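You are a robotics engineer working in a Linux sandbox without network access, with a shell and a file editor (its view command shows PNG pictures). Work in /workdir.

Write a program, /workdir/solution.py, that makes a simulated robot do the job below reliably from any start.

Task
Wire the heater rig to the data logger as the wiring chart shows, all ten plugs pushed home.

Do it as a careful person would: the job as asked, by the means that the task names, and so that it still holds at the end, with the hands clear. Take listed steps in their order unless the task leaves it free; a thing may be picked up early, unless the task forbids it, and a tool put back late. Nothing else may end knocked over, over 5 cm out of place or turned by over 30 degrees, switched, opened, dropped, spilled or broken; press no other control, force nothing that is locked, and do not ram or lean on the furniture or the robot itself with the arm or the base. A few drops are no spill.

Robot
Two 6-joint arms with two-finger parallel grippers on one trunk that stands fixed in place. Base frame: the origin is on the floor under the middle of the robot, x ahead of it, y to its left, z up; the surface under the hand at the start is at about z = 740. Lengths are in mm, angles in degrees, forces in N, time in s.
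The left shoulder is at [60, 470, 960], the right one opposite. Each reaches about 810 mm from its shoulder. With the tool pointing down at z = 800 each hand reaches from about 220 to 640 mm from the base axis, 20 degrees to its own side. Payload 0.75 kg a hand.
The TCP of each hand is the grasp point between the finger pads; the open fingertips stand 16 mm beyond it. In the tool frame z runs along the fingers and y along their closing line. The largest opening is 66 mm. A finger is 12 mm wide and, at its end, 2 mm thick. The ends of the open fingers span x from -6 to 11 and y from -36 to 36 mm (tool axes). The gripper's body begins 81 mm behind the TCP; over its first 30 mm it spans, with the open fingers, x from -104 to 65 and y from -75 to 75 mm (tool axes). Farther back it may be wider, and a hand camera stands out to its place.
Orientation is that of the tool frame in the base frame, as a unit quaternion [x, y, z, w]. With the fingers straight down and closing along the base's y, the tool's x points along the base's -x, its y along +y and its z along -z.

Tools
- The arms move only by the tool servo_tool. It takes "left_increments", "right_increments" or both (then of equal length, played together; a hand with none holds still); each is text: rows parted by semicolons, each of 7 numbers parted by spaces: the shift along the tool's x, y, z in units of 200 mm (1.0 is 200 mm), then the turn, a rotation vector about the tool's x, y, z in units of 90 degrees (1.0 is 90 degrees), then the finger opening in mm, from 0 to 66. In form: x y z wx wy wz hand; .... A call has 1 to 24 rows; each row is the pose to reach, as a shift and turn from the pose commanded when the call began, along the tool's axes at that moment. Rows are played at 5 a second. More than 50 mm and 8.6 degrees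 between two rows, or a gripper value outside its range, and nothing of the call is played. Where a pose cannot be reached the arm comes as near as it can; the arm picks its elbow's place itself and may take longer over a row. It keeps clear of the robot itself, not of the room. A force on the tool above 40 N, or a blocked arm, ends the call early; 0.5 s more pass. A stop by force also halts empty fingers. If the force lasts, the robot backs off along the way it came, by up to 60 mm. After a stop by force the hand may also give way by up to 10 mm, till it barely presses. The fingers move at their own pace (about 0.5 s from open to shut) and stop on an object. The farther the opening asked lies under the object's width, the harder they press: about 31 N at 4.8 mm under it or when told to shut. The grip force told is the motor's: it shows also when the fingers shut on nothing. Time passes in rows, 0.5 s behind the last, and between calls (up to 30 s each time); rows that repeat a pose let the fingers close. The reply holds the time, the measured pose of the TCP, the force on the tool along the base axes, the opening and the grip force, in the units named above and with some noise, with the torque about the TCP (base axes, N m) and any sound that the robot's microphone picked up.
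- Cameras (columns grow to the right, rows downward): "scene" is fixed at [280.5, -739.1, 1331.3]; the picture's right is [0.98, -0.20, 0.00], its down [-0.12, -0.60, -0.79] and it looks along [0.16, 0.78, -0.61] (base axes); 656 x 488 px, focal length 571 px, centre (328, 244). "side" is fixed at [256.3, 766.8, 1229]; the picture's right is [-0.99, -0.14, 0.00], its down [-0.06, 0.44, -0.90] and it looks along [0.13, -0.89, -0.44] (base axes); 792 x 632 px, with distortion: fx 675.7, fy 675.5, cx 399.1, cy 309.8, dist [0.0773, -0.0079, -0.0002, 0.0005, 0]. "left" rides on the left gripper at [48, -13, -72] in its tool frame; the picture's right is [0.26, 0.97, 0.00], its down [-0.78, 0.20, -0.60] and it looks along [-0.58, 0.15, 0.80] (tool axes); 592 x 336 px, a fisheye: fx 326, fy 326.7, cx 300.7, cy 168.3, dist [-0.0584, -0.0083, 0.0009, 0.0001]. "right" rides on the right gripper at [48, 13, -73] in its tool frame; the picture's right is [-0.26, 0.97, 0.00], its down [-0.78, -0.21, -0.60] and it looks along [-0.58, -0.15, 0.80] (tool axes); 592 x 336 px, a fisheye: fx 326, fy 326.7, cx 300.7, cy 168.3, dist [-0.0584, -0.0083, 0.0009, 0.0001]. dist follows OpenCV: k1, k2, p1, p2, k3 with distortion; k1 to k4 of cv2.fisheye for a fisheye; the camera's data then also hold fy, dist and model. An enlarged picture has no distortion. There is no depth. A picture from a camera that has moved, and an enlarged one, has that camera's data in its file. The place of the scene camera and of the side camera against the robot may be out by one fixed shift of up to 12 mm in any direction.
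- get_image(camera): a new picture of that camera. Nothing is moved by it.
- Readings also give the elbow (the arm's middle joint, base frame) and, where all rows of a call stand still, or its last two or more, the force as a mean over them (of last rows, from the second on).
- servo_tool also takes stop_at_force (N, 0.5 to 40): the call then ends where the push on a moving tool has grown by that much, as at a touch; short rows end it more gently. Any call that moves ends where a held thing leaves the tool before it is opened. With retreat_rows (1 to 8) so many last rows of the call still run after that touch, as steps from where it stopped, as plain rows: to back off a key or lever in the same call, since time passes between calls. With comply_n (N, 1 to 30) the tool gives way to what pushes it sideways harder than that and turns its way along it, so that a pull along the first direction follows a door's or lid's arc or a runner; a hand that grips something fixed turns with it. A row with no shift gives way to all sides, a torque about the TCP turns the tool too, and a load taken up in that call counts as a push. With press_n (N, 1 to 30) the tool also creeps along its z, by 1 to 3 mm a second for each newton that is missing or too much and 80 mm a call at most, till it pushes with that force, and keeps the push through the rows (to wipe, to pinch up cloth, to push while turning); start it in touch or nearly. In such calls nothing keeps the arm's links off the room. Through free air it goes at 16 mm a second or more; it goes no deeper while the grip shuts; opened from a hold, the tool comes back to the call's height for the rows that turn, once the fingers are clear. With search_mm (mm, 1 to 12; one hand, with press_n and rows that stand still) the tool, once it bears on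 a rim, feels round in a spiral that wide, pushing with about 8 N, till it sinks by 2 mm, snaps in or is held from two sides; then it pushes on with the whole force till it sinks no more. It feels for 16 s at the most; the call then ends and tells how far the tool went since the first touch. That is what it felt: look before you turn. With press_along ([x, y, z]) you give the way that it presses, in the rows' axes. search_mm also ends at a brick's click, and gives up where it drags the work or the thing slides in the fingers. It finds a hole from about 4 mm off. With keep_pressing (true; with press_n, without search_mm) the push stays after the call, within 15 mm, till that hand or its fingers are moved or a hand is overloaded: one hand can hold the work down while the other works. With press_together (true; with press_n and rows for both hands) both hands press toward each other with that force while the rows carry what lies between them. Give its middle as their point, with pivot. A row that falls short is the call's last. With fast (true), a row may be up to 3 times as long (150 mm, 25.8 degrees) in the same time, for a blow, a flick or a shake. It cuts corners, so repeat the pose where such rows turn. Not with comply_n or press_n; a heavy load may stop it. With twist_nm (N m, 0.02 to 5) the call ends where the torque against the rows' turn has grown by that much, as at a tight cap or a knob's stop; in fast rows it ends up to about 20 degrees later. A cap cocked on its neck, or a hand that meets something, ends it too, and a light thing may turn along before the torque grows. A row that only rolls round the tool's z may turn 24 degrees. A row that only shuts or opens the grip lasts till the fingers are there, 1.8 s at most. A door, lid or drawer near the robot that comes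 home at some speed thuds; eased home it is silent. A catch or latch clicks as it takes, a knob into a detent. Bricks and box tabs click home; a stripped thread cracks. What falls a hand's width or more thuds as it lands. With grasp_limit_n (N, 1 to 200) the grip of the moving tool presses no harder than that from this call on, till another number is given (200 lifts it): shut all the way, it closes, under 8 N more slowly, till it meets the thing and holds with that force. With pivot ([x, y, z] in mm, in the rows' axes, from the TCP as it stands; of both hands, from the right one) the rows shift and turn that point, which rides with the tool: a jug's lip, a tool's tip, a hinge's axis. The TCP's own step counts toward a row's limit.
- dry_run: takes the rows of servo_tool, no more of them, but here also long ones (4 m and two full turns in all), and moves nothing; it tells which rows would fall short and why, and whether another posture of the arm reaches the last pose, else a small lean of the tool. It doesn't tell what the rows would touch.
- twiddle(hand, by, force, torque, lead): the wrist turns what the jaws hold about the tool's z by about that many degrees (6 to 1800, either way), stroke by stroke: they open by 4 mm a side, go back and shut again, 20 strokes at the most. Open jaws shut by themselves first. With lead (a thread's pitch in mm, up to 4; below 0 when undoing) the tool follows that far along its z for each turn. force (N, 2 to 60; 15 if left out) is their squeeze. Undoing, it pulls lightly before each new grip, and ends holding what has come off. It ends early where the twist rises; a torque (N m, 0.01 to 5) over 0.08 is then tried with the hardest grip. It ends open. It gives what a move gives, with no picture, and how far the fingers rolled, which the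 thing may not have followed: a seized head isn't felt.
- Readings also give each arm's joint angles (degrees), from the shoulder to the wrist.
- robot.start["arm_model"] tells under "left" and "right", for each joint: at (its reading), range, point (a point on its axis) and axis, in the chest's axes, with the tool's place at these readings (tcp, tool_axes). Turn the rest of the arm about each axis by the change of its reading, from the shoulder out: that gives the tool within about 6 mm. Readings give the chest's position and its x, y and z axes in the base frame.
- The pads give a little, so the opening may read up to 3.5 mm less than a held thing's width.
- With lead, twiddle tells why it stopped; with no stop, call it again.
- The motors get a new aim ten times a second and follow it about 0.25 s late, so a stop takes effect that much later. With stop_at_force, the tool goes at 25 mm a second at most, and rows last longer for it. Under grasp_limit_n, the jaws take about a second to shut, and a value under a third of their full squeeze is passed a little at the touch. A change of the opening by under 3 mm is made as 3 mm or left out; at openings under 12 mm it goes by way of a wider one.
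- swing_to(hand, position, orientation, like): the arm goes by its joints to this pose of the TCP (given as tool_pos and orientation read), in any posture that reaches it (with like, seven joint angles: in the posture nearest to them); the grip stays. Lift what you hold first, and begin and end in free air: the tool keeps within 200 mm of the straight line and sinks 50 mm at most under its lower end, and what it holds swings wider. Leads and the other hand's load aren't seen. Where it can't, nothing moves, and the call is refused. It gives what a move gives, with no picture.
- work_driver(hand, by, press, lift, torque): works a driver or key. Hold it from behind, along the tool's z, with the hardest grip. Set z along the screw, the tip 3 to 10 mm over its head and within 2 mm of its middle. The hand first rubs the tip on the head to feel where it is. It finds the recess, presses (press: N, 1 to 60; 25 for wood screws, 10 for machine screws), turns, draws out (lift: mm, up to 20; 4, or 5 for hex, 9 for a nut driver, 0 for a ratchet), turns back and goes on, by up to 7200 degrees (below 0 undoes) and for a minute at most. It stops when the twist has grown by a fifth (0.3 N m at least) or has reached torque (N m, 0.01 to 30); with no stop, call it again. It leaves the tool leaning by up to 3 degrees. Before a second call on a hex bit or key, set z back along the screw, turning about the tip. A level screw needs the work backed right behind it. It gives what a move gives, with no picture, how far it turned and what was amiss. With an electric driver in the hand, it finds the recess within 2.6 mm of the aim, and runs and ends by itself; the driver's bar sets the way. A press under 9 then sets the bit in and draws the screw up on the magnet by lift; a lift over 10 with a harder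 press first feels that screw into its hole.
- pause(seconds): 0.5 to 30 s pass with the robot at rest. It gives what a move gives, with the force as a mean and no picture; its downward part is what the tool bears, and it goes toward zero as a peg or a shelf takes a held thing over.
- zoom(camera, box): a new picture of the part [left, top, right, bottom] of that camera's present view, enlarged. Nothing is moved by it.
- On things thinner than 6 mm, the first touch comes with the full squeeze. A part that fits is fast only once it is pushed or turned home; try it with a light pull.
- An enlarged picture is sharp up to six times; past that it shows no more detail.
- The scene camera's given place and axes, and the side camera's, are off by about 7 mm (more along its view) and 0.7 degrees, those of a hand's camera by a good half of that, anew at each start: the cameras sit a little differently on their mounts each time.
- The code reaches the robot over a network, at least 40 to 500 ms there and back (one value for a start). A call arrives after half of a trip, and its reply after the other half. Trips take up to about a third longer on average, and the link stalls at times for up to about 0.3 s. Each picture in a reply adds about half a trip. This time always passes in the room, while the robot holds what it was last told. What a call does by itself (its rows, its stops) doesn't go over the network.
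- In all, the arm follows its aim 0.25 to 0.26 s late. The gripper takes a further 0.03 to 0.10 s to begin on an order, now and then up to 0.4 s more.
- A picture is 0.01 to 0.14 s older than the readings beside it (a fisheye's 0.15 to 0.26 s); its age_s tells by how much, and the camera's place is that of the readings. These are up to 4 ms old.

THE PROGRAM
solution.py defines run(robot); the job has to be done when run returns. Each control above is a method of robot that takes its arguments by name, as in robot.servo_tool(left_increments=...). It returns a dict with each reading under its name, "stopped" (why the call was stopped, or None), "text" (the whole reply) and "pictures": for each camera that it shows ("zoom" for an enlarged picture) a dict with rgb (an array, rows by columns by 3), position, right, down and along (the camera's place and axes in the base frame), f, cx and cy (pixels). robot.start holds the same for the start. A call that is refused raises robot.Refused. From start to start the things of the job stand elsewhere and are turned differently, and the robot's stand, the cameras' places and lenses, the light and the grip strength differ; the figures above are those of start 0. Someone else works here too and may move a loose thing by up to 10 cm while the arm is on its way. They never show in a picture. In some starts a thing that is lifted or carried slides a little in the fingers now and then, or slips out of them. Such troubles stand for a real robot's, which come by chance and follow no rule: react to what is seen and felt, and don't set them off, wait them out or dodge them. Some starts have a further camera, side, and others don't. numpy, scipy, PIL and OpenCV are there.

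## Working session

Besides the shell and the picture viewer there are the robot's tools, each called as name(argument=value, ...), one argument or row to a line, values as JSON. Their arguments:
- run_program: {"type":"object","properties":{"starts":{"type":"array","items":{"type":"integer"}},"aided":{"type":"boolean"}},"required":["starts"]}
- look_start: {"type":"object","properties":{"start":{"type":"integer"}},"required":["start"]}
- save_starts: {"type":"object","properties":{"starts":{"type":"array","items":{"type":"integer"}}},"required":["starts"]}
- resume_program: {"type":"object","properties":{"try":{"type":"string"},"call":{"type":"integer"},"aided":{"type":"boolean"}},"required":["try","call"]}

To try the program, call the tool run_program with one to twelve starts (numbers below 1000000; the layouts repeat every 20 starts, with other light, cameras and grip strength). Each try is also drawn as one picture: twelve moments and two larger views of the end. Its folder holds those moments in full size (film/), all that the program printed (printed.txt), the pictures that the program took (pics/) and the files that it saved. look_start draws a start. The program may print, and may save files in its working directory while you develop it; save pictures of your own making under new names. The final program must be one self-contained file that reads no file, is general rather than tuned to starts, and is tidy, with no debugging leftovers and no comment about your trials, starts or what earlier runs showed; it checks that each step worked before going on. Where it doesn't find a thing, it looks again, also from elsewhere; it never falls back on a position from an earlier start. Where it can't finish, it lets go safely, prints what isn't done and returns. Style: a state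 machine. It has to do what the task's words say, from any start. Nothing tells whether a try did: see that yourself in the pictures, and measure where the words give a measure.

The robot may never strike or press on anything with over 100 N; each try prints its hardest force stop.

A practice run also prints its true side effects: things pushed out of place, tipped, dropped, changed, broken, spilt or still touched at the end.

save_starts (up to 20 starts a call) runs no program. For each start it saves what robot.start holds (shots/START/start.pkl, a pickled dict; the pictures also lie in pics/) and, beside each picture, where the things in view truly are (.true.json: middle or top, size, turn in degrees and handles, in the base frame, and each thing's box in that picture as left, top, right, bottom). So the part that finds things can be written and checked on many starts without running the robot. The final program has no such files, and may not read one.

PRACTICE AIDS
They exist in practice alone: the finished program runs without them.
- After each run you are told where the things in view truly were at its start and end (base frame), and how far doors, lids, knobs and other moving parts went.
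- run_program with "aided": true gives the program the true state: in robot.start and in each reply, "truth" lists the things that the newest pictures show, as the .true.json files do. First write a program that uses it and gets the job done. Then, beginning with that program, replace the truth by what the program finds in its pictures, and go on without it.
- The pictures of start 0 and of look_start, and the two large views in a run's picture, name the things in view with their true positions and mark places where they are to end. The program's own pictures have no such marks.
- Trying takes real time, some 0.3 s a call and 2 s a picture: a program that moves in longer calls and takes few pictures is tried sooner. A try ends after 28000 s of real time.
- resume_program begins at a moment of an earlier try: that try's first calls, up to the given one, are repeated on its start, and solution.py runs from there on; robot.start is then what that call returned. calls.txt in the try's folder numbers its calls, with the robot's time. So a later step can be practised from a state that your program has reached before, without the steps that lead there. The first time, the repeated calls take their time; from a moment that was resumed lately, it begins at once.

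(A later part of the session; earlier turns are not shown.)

View /workdir/v/a.png

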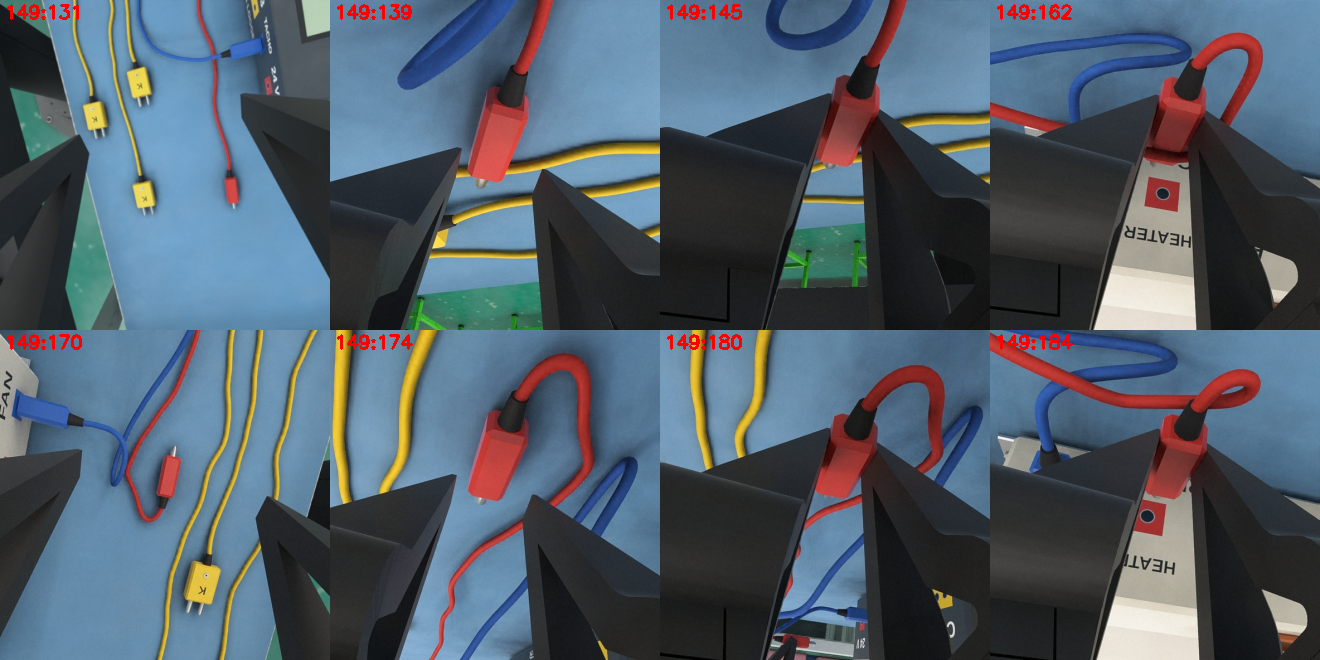

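```bash
cd /workdir && wc -l src/*.py && cat src/k_job.py
```

```text
   146 src/a_geom.py
   132 src/b_edges.py
    84 src/c_plug.py
   123 src/d_face.py
    53 src/e_kin.py
    33 src/f_fingers.py
   175 src/g_find.py
   213 src/h_hand.py
    78 src/i_calib.py
   178 src/j_bench.py
   939 src/k_job.py
  2154 total


# ---------------------------------------------------------------- the job

WIRING = (("BASE", "CH 2"), ("FIN", "CH 3"), ("AIR", "CH 1"), ("HEATER", "24 V"), ("FAN", "TACHO"))
LEAD_LENGTH = 500.0
CABLE_LENGTH = 445.0
FEELING_PUSHES = ((9, -1.2), (16, 2.5))
FIRM_PUSHES = (21, 25, 29, 33, 33)
FLUSH_GAP = 1.1
HOME_GAP = 2.3
SETBACKS_PER_LEAD = 16
SETBACKS_IN_ALL = 60
TOP_VIEWS = ((90, -30), (60, -25), (90, -15), (30, -15), (0, -5), (-30, 10))
SOCKET_VIEWS = ((0, -5), (-25, 0), (25, 0), (-40, 10))
HANGING_WEIGHT = 50
BRUSH_WAYS = ((1, -1), (1, 0), (0, -1))
PEELING_ARC = ((0.2, -3), (0.4, -3), (0.6, -2), (0.8, 0), (1, 4))


class End:
    """One plug of a lead, with its socket and the hand that brings it there."""

    def __init__(self, hand, panel, label):
        self.hand, self.panel, self.label = hand, panel, label
        self.index = panel.labels.index(label)
        self.kind = panel.shapes[self.index]
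        self.plug = None
        self.in_hand = None
        self.entered = self.home = False
        self.face, self.roll = panel.pose, 0.0
        self.poor_grips, self.cover = [], ()
        self.troubles = self.brushings = self.pushes = self.peels_left = 0

    @property
    def held(self):
        return self.in_hand is not None

    @property
    def loose(self):
        return not self.held and not self.entered

    @property
    def socket(self):
        return self.face @ self.panel.socket(self.index)

    @property
    def seat(self):
        """The plug's pose when it is home."""
        return self.socket @ frame(roll=self.roll)

    def tool_at(self, depth, y=0.0, z=0.0):
        """The tool's pose at which the tips of the pins are so deep in the socket."""
        way = self.face[:3, :3] @ [depth - self.kind.pin_length, y, z]
        return shift(*way) @ self.seat @ inv(self.in_hand)

    def tips(self):
        """Where the tips of the pins are from the mouth of the socket."""
        return apply(inv(self.socket) @ self.hand.pose @ self.in_hand, [self.kind.pin_length, 0, 0])

    def overhangs(self, plug):
        """Whether this plug, once home, would keep the fingers from one that lies on the bench."""
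        x, y, _ = apply(inv(self.socket), plug.middle)
        return -78 < x < 10 and abs(y) < 65

    @property
    def corner(self):
        """The frame of the box's outer front corner."""
        return self.panel.pose @ shift(y=self.panel.blocks[0, 1, 1] * self.hand.side)

    def grazes_corner(self, plug, mate):
        """Whether the lead between two lying plugs runs so close by that corner that it may be caught under it."""
        (x, y, _), (mate_x, mate_y, _) = apply(inv(self.corner), [plug.middle, mate.middle]) * [1, self.hand.side, 1]
        return y > 30 and np.interp(0, (mate_y, y), (mate_x, x)) > -7

    def round_corner(self, pose, share, out):
        """A pose swung about that corner by a share of the way to the box's front, and moved out from the corner."""
        local = inv(self.corner) @ pose
        outward = unit(local[:3, 3] * [1, 1, 0])
        turn = 200 - np.degrees(np.arctan2(outward[1] * self.hand.side, outward[0])) % 360
        return self.corner @ frame(yaw=share * turn * self.hand.side) @ shift(*out * outward) @ local


class Lead:
    def __init__(self, ends):
        self.ends, self.kind = ends, ends[0].kind
        self.setbacks = 0
        self.span = norm(ends[0].socket[:3, 3] - ends[1].socket[:3, 3])
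        self.loop_depth = np.sqrt(2 * (CABLE_LENGTH / np.pi) ** 2 - (self.span / 2) ** 2)

    def __str__(self):
        return " to ".join(end.label for end in self.ends)

    @property
    def done(self):
        return all(end.home for end in self.ends)

    @property
    def begun(self):
        return any(end.entered for end in self.ends)

    @property
    def open(self):
        return not self.done and self.setbacks < SETBACKS_PER_LEAD

    def other(self, end):
        return self.ends[1 - self.ends.index(end)]

    def crowds(self, plug):
        """How near the loop that this lead will make comes to a plug on the bench, from 0 to 1."""
        a, b = (apply(end.socket, [-44, 0, 0])[:2] for end in self.ends)
        turn = np.linspace(0, np.pi, 40)[:, None]
        loop = (a + b) / 2 + (b - a) / 2 * np.cos(turn) - [self.loop_depth, 0] * np.sin(turn)
        return np.exp(-(norm(loop - plug.middle[:2]).min() / 40) ** 2)


class Job:
    """The state machine. Each state is a method that does one step and returns the next state."""

    def __init__(self, robot):
        self.robot = robot
        self.hands = [Hand(robot, "left"), Hand(robot, "right")]
        self.panels = {}
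        self.leads, self.lead, self.end = [], None, None
        self.loose = {hand: [] for hand in self.hands}
        self.setbacks = 0
        self.inspections = 0

    def run(self):
        state = self.calibrate
        while state:
            try:
                state = state()
            except (Trouble, self.robot.Refused) as trouble:
                print(f"{state.__name__}: {trouble}")
                self.setbacks += 1
                state = None if state == self.finish else self.recover

    @property
    def ends(self):
        return [end for lead in self.leads for end in lead.ends]

    @property
    def middle(self):
        """The point between the fronts of the two boxes."""
        return np.mean([panel.pose[:3, 3] for panel in self.panels.values()], 0)

    # ------------------------------------------------------------ states

    def calibrate(self):
        """Finds both boxes, and how the cameras and joints really stand."""
        play({hand: hand.route(shift(z=max(0, 960 - hand.pose[2, 3])) @ hand.pose, 26) for hand in self.hands})
        play({hand: hand.route(rest_pose(hand), 26) for hand in self.hands})
        for hand in self.hands:
            self.calibrate_camera(hand)
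        self.find_panels()
        views = [view for hand in self.hands for view in self.view_panels(hand)]
        if calibrate_arms(self.hands, list(self.panels.values()), views) > 1.5:
            raise Trouble("the views of the boxes do not agree")
        for view in sorted(views, key=lambda view: norm(view.sockets - view.eye).mean()):
            view.learn_lettering()
        self.leads = [Lead([End(hand, panel, next(label for label in pair if label in panel.labels))
                            for hand, panel in self.panels.items()]) for pair in WIRING]
        return self.survey

    def survey(self):
        """Goes on with a lead that is half in, or else finds the plugs of those that are still to be connected."""
        self.lead = next((lead for lead in self.leads if lead.open and lead.begun), None)
        if self.lead:
            return self.proceed
        if any(hand.popped for hand in self.hands) or not any(lead.open for lead in self.leads):
            return self.inspect
        for hand in self.hands:
            self.loose[hand] = self.search(hand, SHAPES, self.loose[hand])
            self.withdraw(hand)
        return self.choose

    def choose(self):
        """Takes the lead that will be least in the way of the others; first has plugs moved from under its sockets."""
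        leads = [lead for lead in self.leads if lead.open]
        tethered = [(end.hand, end.kind) for lead in self.leads if lead.begun for end in lead.ends if end.loose]
        options = [(*self.harm(lead, end, plug), lead, end, plug) for lead in leads for end in lead.ends
                   if self.loose_like(lead.other(end)) and (end.hand, end.kind) not in tethered
                   for plug in self.loose_like(end)]
        if not options:
            for lead in leads:
                lead.setbacks += SETBACKS_PER_LEAD / 3
            raise Trouble("no whole lead was found")
        _, under, self.lead, self.end, plug = min(options, key=lambda option: option[0])
        for end in self.lead.ends:
            end.plug, end.peels_left = None, 0
        if under and self.lead.setbacks < 4:
            self.move_aside(under[0])
            return self.survey
        print(f"connecting {self.lead}")
        self.lead.ends.sort(key=lambda end: end is not self.end)
        self.end.peels_left = 3 * self.end.grazes_corner(plug, self.likely_mate(self.lead, self.end, plug))
        self.claim(self.end, plug)
        return self.proceed

    def proceed(self):
        """Decides on the next step for the lead in hand."""
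        if self.lead.setbacks >= SETBACKS_PER_LEAD:
            return self.give_up
        for self.end in self.lead.ends:
            if self.end.loose:
                return self.peel if self.end.peels_left else self.fetch if self.end.plug else self.pair
            if not self.end.held and not self.end.home:
                return self.check
        return self.survey if self.lead.done else self.carry

    def peel(self):
        """Frees a lead from under the corner of a box by taking its plug round that corner, with growing tugs."""
        end, hand = self.end, self.end.hand
        end.peels_left -= 1
        busy = clutter(self.look_again(end), end.plug)
        grip = self.choose_grip(hand, end.plug, busy, [grip for grip in BODY_GRIPS if grip.turn and grip.height < 1])
        spot = self.free_spot(hand, end.plug, grip, busy)
        self.pick_up(hand, end.plug, grip, busy)
        start = hand.pose
        for share, out in PEELING_ARC:
            move(hand, end.round_corner(start, share, out), 10.0, in_touch=True)
        goals = [end.round_corner(start, 1, out) for out in (110, 85, 60, 35)]
        if tug(hand, next((goal for goal in goals if self.room_at(hand, goal, 14, 25) > 5), hand.pose)):
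            end.peels_left = 0
        self.lay_down(hand, end.plug, grip, end.plug.pose if end.peels_left else spot)
        return self.proceed

    def fetch(self):
        """Picks a plug up; one that cannot be gripped well or has its K down is first moved."""
        end = self.end
        picture = self.look_again(end)
        looped = {lead.kind.cue for lead in self.leads if lead.begun and not end.brushings}
        end.cover = cable_over(picture, end.plug, looped)
        if len(end.cover) and end.brushings < len(BRUSH_WAYS):
            return self.brush
        busy = clutter(picture, end.plug, self.snag_weights(end.plug))
        roll = self.roll_needed(end, picture)
        grips = [grip for grip in FIRM_GRIPS + LOOSE_GRIPS if not roll or grip.can_roll(end.plug, roll)]
        grip = self.choose_grip(end.hand, end.plug, busy, grips, end)
        end.poor_grips.append(grip)
        if grip.firm:
            self.pick_up(end.hand, end.plug, grip, busy)
            end.in_hand, end.troubles, end.pushes = grip.held(end.plug), 0, 0
            self.locate_held(end, self.look_at_held(end), 2.0)
        else:
            self.relocate(end.hand, end.plug, grip, busy, roll)
            self.lead.setbacks += 0.5
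        end.poor_grips, end.brushings = [], 0
        return self.proceed

    def brush(self):
        """Sweeps a cable off a plug with the shut fingers, toward the inside of its loop, where it has slack."""
        end, hand, plug = self.end, self.end.hand, self.end.plug
        way = unit(np.array([*BRUSH_WAYS[end.brushings], 0]) * [1, hand.side, 1])
        end.brushings += 1
        centre = np.r_[end.cover.mean(0)[:2], apply(plug.pose, plug.shape.corners)[:, 2].max() + 1.0]
        first, last = ((end.cover - centre) @ way).min() - 18, ((plug.rim() - centre) @ way).max() + 22
        for reach, tilt, yaw in itertools.product(np.arange(last, 0, -8), (0, 20), (45, 0, 90)):
            stroke = [hand_pose(centre + along * way, yaw * hand.side, tilt) @ shift(-3.2, 0, -FINGER_LENGTH)
                      for along in (first, reach)]
            start, stop = (above_bench(tool, 0, centre[2] - TABLE_Z) for tool in stroke)
            if all(self.room_at(hand, tool, 0, 25) > 5 for tool in (start, stop)):
                print("brush", centre, way, round(first), round(reach), round(last), tilt, yaw)
                hand.opening = 0
                self.go(hand, shift(z=35) @ start)
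                steer(hand, start, 7.0, 1.2)
                move(hand, stop, 6.0, in_touch=True, stop_at_force=18)
                print("swept", difference(stop, hand.pose)[:3], hand.force)
                self.back_out(hand, 50.0, 12.0)
                break
        return self.fetch

    def pair(self):
        """Finds the other end of the lead in hand; among several of one kind, by which one follows a tug."""
        end, first = self.end, self.lead.other(self.end)
        plugs, suspect, start = self.search_like(end), None, first.hand.pose
        if len(plugs) == 1 == self.count_loose(end.hand, end.kind):
            self.claim(end, plugs[0])
            return self.proceed
        for _ in range(5):
            away = unit((first.hand.pose[:3, 3] - np.mean([plug.middle for plug in plugs], 0)) * [1, 1, 0])
            with contextlib.suppress(Trouble):
                self.go(first.hand, shift(*35 * away + 18 * UP) @ first.hand.pose, first, 8.0, stop_at_force=18)
            before, plugs = plugs, self.search_like(end)
            old, new, followed = follower(before, plugs, away)
            slack = LEAD_LENGTH - norm(new.middle - first.hand.pose[:3, 3])
            print("moves", round(followed), round(slack), [round(norm((a.middle - b.middle)[:2])) for a, b in matched(before, plugs)])
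            if slack > -20 and (followed > 20 and slack < 45 or followed > 5 and old is suspect):
                self.claim(end, new)
                self.go(first.hand, shift(*-25 * away) @ first.hand.pose, first, 8.0)
                return self.proceed
            suspect = new if followed > 5 else None
        self.go(first.hand, shift(z=30) @ start, first, 12.0)
        self.end = first
        self.lead.setbacks += 2
        return self.regrip

    def carry(self):
        """Brings the held plugs in front of their sockets, both at once so that the cable stays slack."""
        held = [end for end in self.lead.ends if end.held]
        for self.end in held:
            if not self.can_plug_in(self.end):
                return self.regrip
        lifts = {end.hand: shift(0, -12 * end.hand.side, 22 - end.tips()[2]) @ end.hand.pose
                 for end in held if end.tips()[2] < 10}
        if lifts:
            play({hand: hand.route(pose, 12.0, partly=True, spare=2.0) for hand, pose in lifts.items()})
        self.end, waiting = held[0], np.clip(390 - self.lead.span, 25, 110)
        follow_ways({end.hand: plan_way(end.hand, end.tool_at(-42, waiting * end.hand.side * (end is not self.end), 22),
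                                        self.blocks() + STAND, apply(end.in_hand, end.kind.outline), 16.0) for end in held})
< truncated lines 325-686 >
....open and other.kind is lead.kind)
        outward = abs(plug.middle[1] - self.middle[1]) - abs(mate.middle[1] - self.middle[1])
        crowding = sum(lead.crowds(other) for other in rest)
        order = 0.1 * np.sign(outward) - 0.5 * end.grazes_corner(plug, mate)
        return 2.5 * len(under) + 0.5 * crowding + room / 70 + deeper / 50 + order, under

    def snag_weights(self, plug):
        """How much a cable of each colour hinders a grip: most if it may hang from a socket nearby, off the bench."""
        hanging = {end.kind.cue for end in self.ends if end.entered and norm(end.seat[:3, 3] - plug.middle) < 180}
        return [HANGING_WEIGHT if cue in hanging else 1 for cue in COLOURS]

    def choose_roll(self, end, in_hand):
        """The least roll about its axis with which the hand can push a plug home that it holds so, or None."""
        for roll in (0,) if end.kind is THERMOCOUPLE else (0, 10, 18, 26, 34):
            tool = end.socket @ frame(roll=-roll * end.hand.side) @ inv(in_hand)
            room = clearance(self.blocks(), apply(tool, hand_points(end.kind.width + 9)))
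            if room > 2 and end.hand.reach(tool, bend=40) is not None:
                return -roll * end.hand.side
        return None

    def can_plug_in(self, end):
        """Whether the plug sits in the fingers so that it can be pushed home; sets the roll for that."""
        roll = self.choose_roll(end, end.in_hand)
        end.roll = end.roll if roll is None else roll
        return roll is not None

    def choose_grip(self, hand, plug, busy, grips, end=None):
        """The best of these grips that the hand can reach; a firm one only if the end can be plugged in with it."""
        neighbours = [Block.around(other.pose, other.shape) for other in self.loose[hand]
                      if 12 < norm(other.middle - plug.middle) < 120]
        options = [(cost + sum(map(grip.resembles, end.poor_grips if end else ())), grip)
                   for grip in grips if (cost := grip.cost(plug, busy)) is not None]
        best, rolls = (np.inf, None), {}
        for cost, grip in sorted(options, key=lambda option: option[0]):
            if cost >= best[0]:
                break
            tool, opening = grip.place(plug)[0], grip.opening(plug)
            cost += np.clip(2.5 - clearance(neighbours, apply(tool, hand_points(opening))), 0, 6)
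            room = self.room_at(hand, tool, opening, 25) if cost < best[0] else -1
            cost += 0.25 * max(0.0, 5 - room)
            if room < 2.0 * grip.firm or cost >= best[0]:
                continue
            if grip.firm and (grip.along, grip.tilt) not in rolls:
                rolls[grip.along, grip.tilt] = self.choose_roll(end, grip.held(plug))
            if not grip.firm or rolls[grip.along, grip.tilt] is not None:
                best = cost, grip
        if best[1] is None:
            raise Trouble(f"the {plug.kind.name} plug lies where the fingers cannot get at it")
        print(f"grip {best[0]:.1f} {list(vars(best[1]).values())} roll 0", plug.middle, angles(plug.pose))
        return best[1]

    def pick_up(self, hand, plug, grip, busy):
        self.approach(hand, plug, grip)
        self.take(hand, plug, grip)
        self.lift(hand, plug, grip, busy)
        if not grip.holds(plug, hand.gap):
            self.lay_down(hand, plug, grip, shift(z=2) @ plug.pose)
            raise Trouble(f"the fingers did not hold the {plug.kind.name} plug cleanly")

    def approach(self, hand, plug, grip):
        """Brings the open fingers just above a plug, and checks its place from there."""
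        hand.opening = grip.opening(plug)
        self.go(hand, grip.above(plug, 45))
        move(hand, grip.above(plug, 21), 8.0)
        for _ in range(3):
            pose, share = best_fit(hand.look(plug.middle, 100), plug.shape, nearby(plug.pose, 6), 3, (3, 2, 1),
                                   (3, 3, 3, 4, 4, 3))
            print("near", round(share, 2), untwist(inv(plug.pose) @ pose))
            if share < 0.45:
                raise Trouble(f"the {plug.kind.name} plug is not where it was")
            plug.pose = pose
            if norm(difference(grip.above(plug, 21), hand.pose)[:2]) < 3:
                return
            move(hand, grip.above(plug, 20), 5.0)

    def take(self, hand, plug, grip):
        """Comes down over a plug and grips it."""
        steer(hand, grip.above(plug, 10), 5.0, 1.5)
        move(hand, grip.above(plug, 0), 4.0, in_touch=True)
        sunk = difference(grip.above(plug, 0), hand.pose)[2]
        if abs(sunk) > 1.2 and sunk > -4:
            move(hand, shift(z=sunk) @ grip.above(plug, 0), 4.0, in_touch=True)
        print('down', round(sunk, 1), difference(grip.above(plug, 0), hand.pose)[:3], hand.force)
        set_opening(hand, 0)
        hand.snapped = False
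        if not grip.holds(plug, hand.gap):
            raise Trouble(f"the fingers closed to {hand.gap:.1f} mm on the {plug.kind.name} plug")

    def lift(self, hand, plug, grip, busy):
        """Lifts a gripped plug; it is first drawn out from under a cable that lies across it."""
        ahead = np.arange(-grip.along + 6, plug.kind.pin_length, 2.0)
        flanks = [[(x, side * (plug.shape.width / 2 + 3), 3) for x in ahead] for side in (1, -1)]
        if len(ahead) and all(busy(apply(plug.pose, flank)).max() > 0.6 for flank in flanks):
            back = grip.along + plug.kind.pin_length + 4
            goal = shift(*4 * UP - back * unit(plug.pose[:3, 0] * [1, 1, 0])) @ hand.pose
            play({hand: hand.route(goal, 6.0, partly=True, spare=3.5)})
        self.back_out(hand, 24.0, 6.0)

    def free_spot(self, hand, plug, grip, busy, roll=0):
        """A pose nearby in which to lay a plug down, rolled over if asked, in easy reach and clear of the sockets."""
        tethers = [(end.hand.pose[:3, 3], LEAD_LENGTH + 60) if end.held else (end.seat[:3, 3], LEAD_LENGTH - 30)
                   for end in self.lead.ends if not end.loose]
        heading, roll = angles(plug.pose)[0], roll * (72 if plug.shape is plug.kind else 42)
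        turns = (0, np.clip(wrap(65 * hand.side - heading), -60, 60))
        height = TABLE_Z - apply(frame(roll=roll), plug.shape.corners)[:, 2].min()
        spread = [(x, y, -4) for x in np.arange(-44, 20, 2.5) for y in np.arange(-27, 28, 2.5)]
        options = []
        for x, y, turn in itertools.product(np.arange(-130, 81, 10), np.arange(-60, 101, 10) * hand.side, turns):
            spot = Lying(plug.kind, plug.shape, frame([*plug.pose[:2, 3] + (x, y), TABLE_Z + 6.5], heading + turn))
            taut = max([0, *(norm(spot.middle - anchor) - length for anchor, length in tethers)])
            on_bench = min(plug.middle[0], self.middle[0] - 190) < spot.middle[0] < self.middle[0] - 45
            if on_bench and (roll or np.hypot(x, y) > 35) and not any(end.overhangs(spot) for end in self.ends):
                crowd = np.sqrt(busy(apply(spot.pose, spread)).mean())
                options.append((3 * crowd + np.hypot(x, y) / 150 + taut / 10 + 0.3 * (turn != 0), spot))
        for _, spot in sorted(options, key=lambda option: option[0]):
            pose = frame([*spot.pose[:2, 3], height + 2], angles(spot.pose)[0], roll=roll)
            if all(self.room_at(hand, tool, 36, 35) > 4 for tool in (FIRM_GRIPS[0].place(spot)[0], pose @ inv(grip.held(plug)))):
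                return pose
        raise Trouble(f"there is no free spot for the {plug.kind.name} plug")

    def relocate(self, hand, plug, grip, busy, roll=0):
        """Moves a plug to a free spot; a hand that holds the other end of the lead first gives it slack."""
        spot = self.free_spot(hand, plug, grip, busy, roll)
        print("spot", spot[:3, 3], angles(spot))
        for end in self.lead.ends:
            way = (spot[:3, 3] - end.hand.pose[:3, 3]) * [1, 1, 0]
            if end.held and norm(way) > LEAD_LENGTH - 10:
                goal = shift(*unit(way) * (norm(way) - LEAD_LENGTH + 10) + 10 * UP) @ end.hand.pose
                play({end.hand: end.hand.route(goal, 12.0, partly=True, spare=3.5)})
        self.pick_up(hand, plug, grip, busy)
        self.lay_down(hand, plug, grip, spot)

    def lay_down(self, hand, plug, grip, spot):
        opening = grip.opening(plug) + 2
        tool = above_bench(spot @ inv(grip.held(plug)), opening, 0.5)
        self.go(hand, shift(z=20) @ tool, step=10.0)
        move(hand, tool, 5.0, in_touch=True)
        set_opening(hand, opening)
        plug.pose = spot
        self.back_out(hand, 30.0, 6.0)
        self.back_out(hand, 60.0, 20.0)

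    def move_aside(self, plug):
        """Moves a plug of another lead from under the sockets."""
        hand = next(hand for hand in self.hands if plug in self.loose[hand])
        self.lead.setbacks += 1
        picture = self.look_down(hand, plug.middle, 270, 230)
        for seen in self.plugs_in(picture, [plug.kind]) if picture else []:
            if norm(seen.middle - plug.middle) < 20:
                plug.pose, plug.shape = seen.pose, seen.shape
                busy = clutter(picture, plug)
                return self.relocate(hand, plug, self.choose_grip(hand, plug, busy, LOOSE_GRIPS), busy)

    def put_back(self, end):
        """Lets go of the held plug, in its socket if it has entered, or else on the bench."""
        if not end.entered:
            self.lower(end)
        self.let_go(end)

    def lower(self, end):
        """Brings the held plug down to the bench, clear of the boxes and toward where it lay, or else right there."""
        hand, pose = end.hand, end.hand.pose @ end.in_hand
        back = (end.plug.pose - pose)[:2, 3]
        x, y = pose[:2, 3] + unit(back) * min(55, norm(back))
        for out in (0, 35, 70):
            place = min(x, end.face[0, 3] - 85), y + out * hand.side, TABLE_Z + 11
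            tool = above_bench(frame(place, angles(pose)[0]) @ inv(end.in_hand), 36, 4.0)
            with contextlib.suppress(OutOfReach):
                self.go(hand, shift(z=35) @ tool, end, 12.0)
                return move(hand, tool, 6.0, in_touch=True)
        play({hand: hand.route(shift(z=TABLE_Z + 14 - pose[2, 3]) @ hand.pose, 5.0, partly=True)}, in_touch=True)

    def let_go(self, end):
        end.plug.pose, end.in_hand = end.hand.pose @ end.in_hand, None
        set_opening(end.hand, end.plug.shape.width + 8)
        self.withdraw(end.hand)

    def back_off(self, end):
        """Draws the held plug straight back from its socket."""
        move(end.hand, shift(*-8 * end.face[:3, 0]) @ end.hand.pose, 2.0, in_touch=True)
        move(end.hand, end.tool_at(-24), 5.0)

    def look_at_held(self, end):
        return end.hand.look(apply(end.hand.pose @ end.in_hand, [0, 0, 5]), 105)

    def locate_held(self, end, picture, doubt):
        """Measures where the plug sits in the fingers, searching more widely if it has slid."""
        tool, plug = end.hand.pose, end.plug
        if end.hand.gap < plug.shape.width - 4:
            raise Trouble(f"the plug for {end.label} is no longer in the fingers")
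        expected = tool @ lined_up(end.in_hand, plug.shape)
        either_way = doubt > 1 and plug.kind is not THERMOCOUPLE
        fits = [(*shape.fit(picture, tool @ end.in_hand, (1 + doubt, 1.5, 1), hidden=picture.hidden, prior=expected,
                            spread=(doubt, 0.5, doubt, 4, 1 + 2 * doubt, 1)), shape)
                for shape in ((plug.kind, plug.kind.sideways) if either_way else (plug.shape,))]
        pose, share, shape = max(fits, key=lambda fit: fit[1] + 0.05 * (fit[2] is plug.kind))
        if share < 0.6:
            wide = plug_in_socket(picture, shape, end.socket) if end.entered else plug_in_fingers(picture, shape, expected)
            print("wide", round(share, 2), round(wide[1], 2))
            if wide[1] > share + 0.12:
                pose, share = wide
        if share < 0.3:
            raise Trouble(f"the plug for {end.label} is not seen in the fingers")
        slid = untwist(inv(tool @ end.in_hand) @ pose)
        if np.abs(slid).max() > 2.5: print("slid", slid)
        end.in_hand, plug.shape = inv(tool) @ pose, shape
        end.share = share

    def sight(self, end):
        """Measures the held plug and the face of the box in one picture."""
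        picture = self.look_at_held(end)
        self.locate_held(end, picture, 0.7)
        bodies = [apply(end.hand.pose @ end.in_hand, end.plug.shape.outline)]
        bodies += [apply(other.seat, other.kind.outline) for other in self.ends if other.entered and other is not end]
        face, count = end.panel.track(picture, end.face, 3, cover(picture, bodies), (2, 3, 3, 0.5, 0.5, 0.5))
        if count > 18:
            known, seen = ((pose @ end.panel.socket(end.index))[:3, 3] for pose in (end.panel.pose, face))
            ray = unit(known - picture.eye)
            end.face = shift(*seen - known - 0.7 * ((seen - known) @ ray) * ray) @ end.panel.pose
        print(end.label, end.tips(), round(end.share, 2), count, end.hand.force)

    def press(self, end, force, release=False):
        """Pushes the plug along its axis with this force, and gives how deep the pins then are."""
        hand = end.hand
        goal = end.tool_at(min(end.tips()[0] + 2, end.kind.pin_length))
        try:
            move(hand, goal, 2.0, hold=3, push=force * end.face[:3, 0], release=release, in_touch=True,
                 least_rows=2 if hand.strain.any() else 4)
        except Trouble as trouble:
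            if "blocked" not in str(trouble):
                raise
        self.sight(end)
        return end.tips()[0]


def rest_pose(hand):
    return hand_pose([330, 330 * hand.side, 980], 30 * hand.side, 0)


def above_bench(tool, opening, margin):
    """A tool's pose, raised if need be so that the open gripper stays so far above the bench."""
    return shift(z=max(0.0, TABLE_Z + margin - apply(tool, hand_points(opening))[:, 2].min())) @ tool


def nearby(pose, reach):
    """Poses shifted by up to so many millimetres from this one."""
    steps = np.arange(-reach, reach + 1, 2)
    return [pose @ shift(x, y) for x in steps for y in steps]


def matched(before, after):
    """Pairs the plugs of two looks so that they have moved as little as possible."""
    distances = np.array([[norm((old.middle - new.middle)[:2]) for new in after] for old in before])
    return [(before[i], after[j]) for i, j in zip(*linear_sum_assignment(np.sqrt(distances + 3)))]


def follower(before, after, away):
    """The plug that moved most between two looks (as it was and is), and how far it alone followed a tug that way."""
    pairs = sorted(matched(before, after), key=lambda pair: -norm((pair[1].middle - pair[0].middle)[:2]))
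    moves = [(new.middle - old.middle)[:2] for old, new in pairs]
    followed = moves[0] @ away[:2]
    alone = all(norm(other) < 0.4 * followed for other in moves[1:])
    return *pairs[0], followed if alone and norm(moves[0]) < min(followed / 0.6, 60) else 0.0


def run(robot):
    Job(robot).run()
```

```bash
cd /workdir && sed -n 320,690p src/k_job.py
```

```text
            end.hand.snapped = False
            for depth in (-14, -8, -4, -4, -4):
                held_back = abs(end.tips()[1]) > 7.5
                if held_back or not self.can_plug_in(end):
                    return self.regrip
                move(end.hand, end.tool_at(depth, y, z), 8.0 if depth < -10 else 4.0)
                self.sight(end)
                if end.tips()[0] > -6.5 and norm(end.tips()[1:] - [y, z]) < 1.3:
                    break
            move(end.hand, end.tool_at(2, y, z), 2.0, in_touch=True)
            if all(self.press(end, force) > depth and norm(end.tips()[1:]) < 3 or end.hand.snapped
                   for force, depth in FEELING_PUSHES):
                return self.push
            self.back_off(end)
        raise Trouble(f"the plug did not enter {end.label}")

    def push(self):
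        """Pushes ever harder until the plug snaps, once more to seat it fully, then lets go."""
        end, hand = self.end, self.end.hand
        end.entered, end.pushes = True, end.pushes + 1
        for force in FIRM_PUSHES:
            latched = hand.snapped or end.tips()[0] > end.kind.pin_length
            self.press(end, force, release=True)
            if latched:
                break
        play({hand: [hand.joints]}, in_touch=True, least_rows=4)
        end.home = hand.snapped and end.tips()[0] > end.kind.pin_length - 4
        print(f"{end.label}: {'snapped home' if end.home else 'pushed in, but no snap was heard'}")
        self.let_go(end)
        return self.proceed

    def check(self):
        """Looks whether a plug that has entered its socket is home; if it is only part way in, takes it again."""
        end = self.end
        self.judge_seat(end)
        if end.home or not end.entered:
            self.withdraw(end.hand)
            return self.proceed
        self.lead.setbacks += 3
        grip = Grip(20, 25, angles(end.plug.pose)[2], 4.5, 0, firm=True)
        self.approach(end.hand, end.plug, grip)
        self.take(end.hand, end.plug, grip)
        end.in_hand, end.roll = grip.held(end.plug), grip.lean
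        self.sight(end)
        return self.push if end.pushes < 2 else self.pull_out

    def pull_out(self):
        """Pulls out a plug that will not go home, as something may be caught behind it, and lays it down."""
        end = self.end
        for force in (5, 12, 20, 28):
            move(end.hand, end.tool_at(-5), 3.0, hold=2, push=-force * end.face[:3, 0], release=True, in_touch=True)
            self.sight(end)
            if end.tips()[0] < -1:
                end.entered = end.hand.snapped = False
                self.back_off(end)
                return self.regrip
        raise Trouble(f"the plug does not come out of {end.label}")

    def regrip(self):
        """Lays down a plug that sits badly in the fingers or has a cable caught with it, to take it anew."""
        self.lead.setbacks += 1
        self.put_back(self.end)
        return self.proceed

    def inspect(self):
        """Looks at every plugged socket, at the end or after a pop was heard; whatever is not home gets another try."""
        self.inspections += not any(lead.open for lead in self.leads)
        for hand in self.hands:
            hand.popped = False
            for end in sorted(self.ends, key=lambda end: end.index):
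                if end.hand is hand and end.home:
                    self.judge_seat(end)
            self.withdraw(hand)
        if all(lead.done for lead in self.leads) or self.inspections > 2:
            return self.finish
        for lead in self.leads:
            lead.setbacks = min(lead.setbacks, SETBACKS_PER_LEAD / 2)
        return self.survey

    def recover(self):
        """After a setback: finds out what the hands still hold, gets clear, and goes on if there is hope."""
        reply = self.robot.pause(seconds=0.8)
        for hand in self.hands:
            hand.note(reply)
        if self.setbacks > SETBACKS_IN_ALL:
            return self.finish
        for end in self.ends:
            if end.held and end.hand.gap < end.plug.shape.width - 4:
                end.plug.pose, end.in_hand = end.hand.pose @ end.in_hand, None
            elif end.held and (end.entered or end.hand.snapped):
                end.entered = True
                self.let_go(end)
            elif end.held and end.tips()[0] > -20 and norm(end.tips()[1:]) < 20:
                self.back_off(end)
        for hand in self.hands:
            if not any(end.held and end.hand is hand for end in self.ends):
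                self.withdraw(hand)
        if not self.leads:
            return self.calibrate if self.setbacks < 4 else self.finish
        if not self.lead:
            return self.survey
        self.lead.setbacks += 1
        self.end.troubles += 1
        if self.end.held and self.end.troubles > 1:
            return self.regrip
        return self.proceed if any(end.plug for end in self.lead.ends) else self.survey

    def give_up(self):
        """Leaves a lead that has had too many setbacks, and turns to the others."""
        for end in self.lead.ends:
            if end.held:
                self.put_back(end)
        return self.survey

    def finish(self):
        """Leaves the hands empty and clear, and tells what is not done."""
        undone = [str(lead) for lead in self.leads if not lead.done] if self.leads else ["all the leads"]
        print("not connected: " + ", ".join(undone) if undone else "all ten plugs are home")
        for end in self.ends:
            if end.held:
                self.put_back(end)
        for hand in self.hands:
            self.withdraw(hand)
        return None

    # ------------------------------------------------------------ getting about

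    def blocks(self):
        """The boxes and the plugs in them."""
        blocks = [Block(panel.pose, *corners) for panel in self.panels.values() for corners in panel.blocks]
        return blocks + [Block.around(end.seat, end.kind) for end in self.ends if end.entered and end is not self.end]

    def obstacles(self, hand):
        """The fixed things and the other hand."""
        other = self.hands[1 - self.hands.index(hand)].pose
        return [*self.blocks(), *STAND, Block(other, (-115, -90, -260), (80, 90, -60)), Block(other, (-25, -65, -60), (25, 65, 20))]

    def room_at(self, hand, tool, opening, bend):
        """How far the hand would be from all obstacles at a pose; below zero if it cannot get there."""
        points = apply(tool, hand_points(opening))
        room = clearance(self.obstacles(hand), points)
        if room < 0 or hand.reach(tool, bend=bend) is None or clearance(STAND, points) < 25 and not hand.allows(tool, opening):
            return -1.0
        return room

    def go(self, hand, goal, end=None, step=26.0, **options):
        """Takes a hand, and the plug that it holds, to a pose by a clear way."""
        load = apply(end.in_hand, end.kind.outline) if end else ()
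        follow_ways({hand: plan_way(hand, goal, self.obstacles(hand), load, step)}, **options)

    def withdraw(self, hand):
        """Lifts an empty hand out of the work and rests it at its own side."""
        if hand.pose[2, 3] < 830:
            if hand.opening == 0:
                set_opening(hand, max(hand.gap + 8, 14))
            self.back_out(hand, 30.0, 6.0)
            self.back_out(hand, 60.0, 20.0)
        hand.opening = FULL_OPENING
        self.go(hand, rest_pose(hand))

    def back_out(self, hand, distance, step):
        """Raises the hand within the plane of its pads, and away from the boxes once it is above the plugs."""
        pose = hand.pose
        up = unit(UP - pose[:3, 1] * pose[2, 1])
        away = 0.4 * distance * (distance > 40 and pose[0, 3] > STAND_FRONT + 130)
        goal = shift(*distance * up - [away, 0, 0]) @ pose
        play({hand: hand.route(goal, step, partly=True)})

    # ------------------------------------------------------------ calibrating

    def calibrate_camera(self, hand):
        for x, y, tilt in ((380, 330, -20), (330, 200, -25), (330, 330, -35), (300, 100, -20)):
            move(hand, hand_pose([x, y * hand.side, 930], 0, tilt), hold=2)
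            if calibrate_mount(hand):
                return move(hand, rest_pose(hand))
        raise Trouble(f"the {hand.name} camera does not show the fingers clearly")

    def find_panels(self):
        """Finds each box by the colours of its sockets, and gives it to the hand on its side."""
        sightings = {panel: [] for panel in make_panels()}
        for x, y, tilt in ((350, 140, 15), (300, 60, 10), (330, 260, 20)):
            for hand in self.hands:
                move(hand, hand_pose([x, y * hand.side - 25, 920], 0, tilt), hold=2)
                picture = hand.look()
                for panel, found in sightings.items():
                    found.append(panel.find(picture, picture.hidden))
                move(hand, rest_pose(hand))
            pairs = [pair for pair in itertools.product(*sightings.values())
                     if min(share for _, share in pair) > 0.55 and abs(pair[0][0][1, 3] - pair[1][0][1, 3]) > 200]
            if pairs:
                for panel, (pose, _) in zip(sightings, max(pairs, key=lambda pair: pair[0][1] + pair[1][1])):
                    panel.pose = frame(pose[:3, 3], angles(pose)[0])
                self.panels = dict(zip(self.hands, sorted(sightings, key=lambda panel: -panel.pose[1, 3])))
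                return
        raise Trouble("the boxes were not found")

    def view_panels(self, hand):
        """Views of the hand's own box from several sides, and one of the other box."""
        own = self.panels[hand]
        other = next(panel for panel in self.panels.values() if panel is not own)
        views = []
        for panel, distance, yaw, tilt in ((own, 280, 0, -5), (own, 270, 25, 15), (own, 250, 0, 22),
                                           (own, 300, -35, 10), (other, 350, -50, 25)):
            goal = view_pose(hand, panel.pose[:3, 3], distance, yaw * hand.side, tilt)
            try:
                move(hand, goal, hold=2)
            except OutOfReach:
                continue
            picture = hand.look(panel.pose[:3, 3], 260)
            pose, share = panel.find(picture, picture.hidden)
            if share > 0.5 and norm(pose[:3, 3] - panel.pose[:3, 3]) < 60:
                pose = panel.track(picture, pose, 1, picture.hidden, (20, 20, 20, 10, 10, 10))[0]
                views.append(PanelView(hand, panel, picture, pose))
        move(hand, rest_pose(hand))
        if len(views) < 3:
            raise Trouble(f"the {own.name} was not seen from enough sides")
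        return views

    # ------------------------------------------------------------ looking for plugs

    def views_of(self, hand, point, distance, field, ways):
        """Pictures of a point, one from each of the ways (yaw and tilt) that the hand can take."""
        for yaw, tilt in ways:
            goal = view_pose(hand, point, distance, yaw * hand.side, tilt)
            room = clearance(self.obstacles(hand), apply(goal, hand_points(FULL_OPENING)))
            if room > 15 and hand.reach(goal, bend=20) is not None:
                hand.opening = FULL_OPENING
                try:
                    self.go(hand, goal)
                except OutOfReach:
                    continue
                yield hand.look(point, field)

    def look_down(self, hand, point, distance, field, turn=0):
        """A picture from as straight above a point as the hand gets, or from a later one of its ways."""
        return next(self.views_of(hand, point, distance, field, TOP_VIEWS[turn:] + TOP_VIEWS[:turn]), None)

    def plugs_in(self, picture, kinds):
        """The loose plugs that a picture shows."""
        patches = [apply(end.socket, [(0, y, z) for y in (-15, 15) for z in (-10, 10)]) for end in self.ends]
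        taken = [apply(end.seat, end.kind.corners) for end in self.ends if end.entered]
        picture.hidden = cover(picture, patches + taken, 2)
        return [plug for kind in kinds for plug in find_plugs(picture, kind)
                if plug.middle[0] < self.middle[0] + 85 and clearance(self.blocks(), plug.middle[None]) > 3]

    def count_loose(self, hand, kind):
        return sum(end.hand is hand and end.kind is kind and end.loose for end in self.ends)

    def loose_like(self, end):
        """The known plugs of this end's kind on its side that no end has claimed."""
        return [plug for plug in self.loose[end.hand] if plug.kind is end.kind]

    def search(self, hand, kinds, hints):
        """Looks over the hand's side of the bench until its loose plugs of these kinds are found, or all is seen."""
        x, y, _ = self.middle
        places = [(x - back, y + hand.side * out, 360, 0) for back in (75, 190) for out in (220, 370)]
        places += [(x - back, y + hand.side * out, 300, turn) for back, turn in ((60, 0), (180, 0), (120, 3), (0, 3))
                   for out in (80, 200, 320, 440)]
        counts = {kind: self.count_loose(hand, kind) for kind in kinds}
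        hints = [hint.middle[:2] for hint in hints if counts.get(hint.kind)]
        found = []

        def missing():
            return [kind for kind, count in counts.items() if sum(plug.kind is kind for plug in found) < count]

        while missing() and (hints or places):
            if hints:
                near = [hint for hint in hints if (np.abs(hint - hints[0]) < (130, 190)).all()]
                place = (*(np.min(near, 0) + np.max(near, 0)) / 2, 340, 0)
                hints = [hint for hint in hints[1:] if (np.abs(hint - place[:2]) > (50, 100)).any()]
            else:
                place = places.pop(0)
            picture = self.look_down(hand, np.array([*place[:2], TABLE_Z]), place[2], 1.05 * place[2], place[3])
            if picture:
                seen = [plug for plug in self.plugs_in(picture, missing())
                        if hand.side * (plug.middle[1] - y + 200 * plug.pose[1, 0]) > -20]
                found = [plug for kind in counts for plug in merged(p for p in found + seen if p.kind is kind)]
        return [plug for kind, count in counts.items() for plug in [p for p in found if p.kind is kind][:count]]

    def search_like(self, end):
        """Finds anew the loose plugs of this end's kind on its side."""
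        known = self.loose_like(end)
        found = self.search(end.hand, [end.kind], [end.plug] * bool(end.plug) + known)
        if not found:
            raise Trouble(f"no {end.kind.name} plug was found")
        self.loose[end.hand] = [plug for plug in self.loose[end.hand] if plug not in known] + found
        return found

    def claim(self, end, plug):
        end.plug, end.poor_grips = plug, []
        self.loose[end.hand].remove(plug)

    def look_again(self, end):
        """A near view of an end's plug; if that is not where it was, it is searched for."""
        for turn in (0, 0, 1, 3):
            picture = self.look_down(end.hand, np.array([*end.plug.middle[:2], TABLE_Z + 7]), 270, 230, turn)
            others = self.loose_like(end)
            for plug in self.plugs_in(picture, [end.kind]) if picture else []:
                away = norm((plug.middle - end.plug.middle)[:2])
                if away < 40 and all(norm(plug.middle - other.middle) > away for other in others):
                    end.plug = plug
                    return picture
            pairs = matched(others + [end.plug], self.search_like(end))
            for old, new in pairs:
                if old is end.plug and len(pairs) > len(others):
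                    self.loose[end.hand].remove(new)
                    end.plug = new
        raise Trouble(f"the plug for {end.label} was not found")

    def roll_needed(self, end, picture):
        """The way (1 or -1) in which a plug has to be rolled to bring its K up, or 0."""
        plug = end.plug
        if end.kind is not THERMOCOUPLE or plug.shape is plug.kind and plug.shows_mark(picture):
            return 0
        if plug.shape is plug.kind:
            return 1 if len(end.poor_grips) % 2 else -1
        ways = sorted(((yaw, 10) for yaw in range(-60, 91, 30)),
                      key=lambda way: abs(np.cos(np.radians(way[0] * end.hand.side - angles(plug.pose)[0]))))
        for view in self.views_of(end.hand, plug.middle, 220, 130, ways):
            plug.pose = best_fit(view, plug.shape, nearby(plug.pose, 4), 2, (3, 2, 1), (3, 3, 3, 3, 3, 3))[0]
            seen = np.sign(apply(inv(plug.pose), view.eye)[1])
            return seen if plug.shows_mark(view, 90 * seen) else -seen
        return 1

    def judge_seat(self, end):
        """Looks steeply down on an end's socket and notes whether its plug is in it, and whether it is home."""
        self.end, shape, colours = end, end.plug.shape, []
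        bodies = [apply(other.seat, other.kind.outline) for other in self.ends if other.entered]
        for picture in self.views_of(end.hand, apply(end.socket, [-12, 0, 0]), 195, 120, SOCKET_VIEWS):
            face, count = end.panel.track(picture, end.panel.pose, 4, cover(picture, bodies), (3, 3, 3, 0.5, 0.5, 0.5))
            socket = face @ end.panel.socket(end.index)
            pose, share = plug_in_socket(picture, shape, socket)
            gap = -apply(inv(socket), pose[:3, 3])[0]
            top = cue_grid(picture, socket, np.arange(-32, -12, 2), (-3, 0, 3), shape.height / 2, shape.cue)
            colours.append(np.mean(top > picture.levels[shape.cue]))
            print(end.label, "gap", round(gap, 1), round(share, 2), count, round(colours[-1], 2))
            if count > 18 and share > (0.45 if gap < HOME_GAP else 0.55):
                end.plug.pose, end.face, end.home = pose, face, gap < (FLUSH_GAP if end.pushes < 2 else HOME_GAP)
                return
        if not end.home or max(colours, default=1) < 0.3:
            end.entered = end.home = False

    # ------------------------------------------------------------ handling plugs

    def likely_mate(self, lead, end, plug):
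        return min(self.loose_like(lead.other(end)), key=lambda other: abs(norm(other.middle - plug.middle) - LEAD_LENGTH))

    def harm(self, lead, end, plug):
        """How much it would hinder the rest to begin this lead with this plug, and the plugs under its sockets."""
        mate = self.likely_mate(lead, end, plug)
        rest = [other for hand in self.hands for other in self.loose[hand] if other not in (plug, mate)]
        under = [other for other in rest if any(each.overhangs(other) for each in lead.ends)]
        room = self.middle[0] - (plug.middle[0] + mate.middle[0]) / 2
        deeper = lead.loop_depth - min(other.loop_depth for other in self.leads if other.open and other.kind is lead.kind)
        outward = abs(plug.middle[1] - self.middle[1]) - abs(mate.middle[1] - self.middle[1])
        crowding = sum(lead.crowds(other) for other in rest)
        order = 0.1 * np.sign(outward) - 0.5 * end.grazes_corner(plug, mate)
        return 2.5 * len(under) + 0.5 * crowding + room / 70 + deeper / 50 + order, under

    def snag_weights(self, plug):
        """How much a cable of each colour hinders a grip: most if it may hang from a socket nearby, off the bench."""
        hanging = {end.kind.cue for end in self.ends if end.entered and norm(end.seat[:3, 3] - plug.middle) < 180}
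        return [HANGING_WEIGHT if cue in hanging else 1 for cue in COLOURS]

    def choose_roll(self, end, in_hand):
        """The least roll about its axis with which the hand can push a plug home that it holds so, or None."""
        for roll in (0,) if end.kind is THERMOCOUPLE else (0, 10, 18, 26, 34):
            tool = end.socket @ frame(roll=-roll * end.hand.side) @ inv(in_hand)
            room = clearance(self.blocks(), apply(tool, hand_points(end.kind.width + 9)))
            if room > 2 and end.hand.reach(tool, bend=40) is not None:
                return -roll * end.hand.side
```

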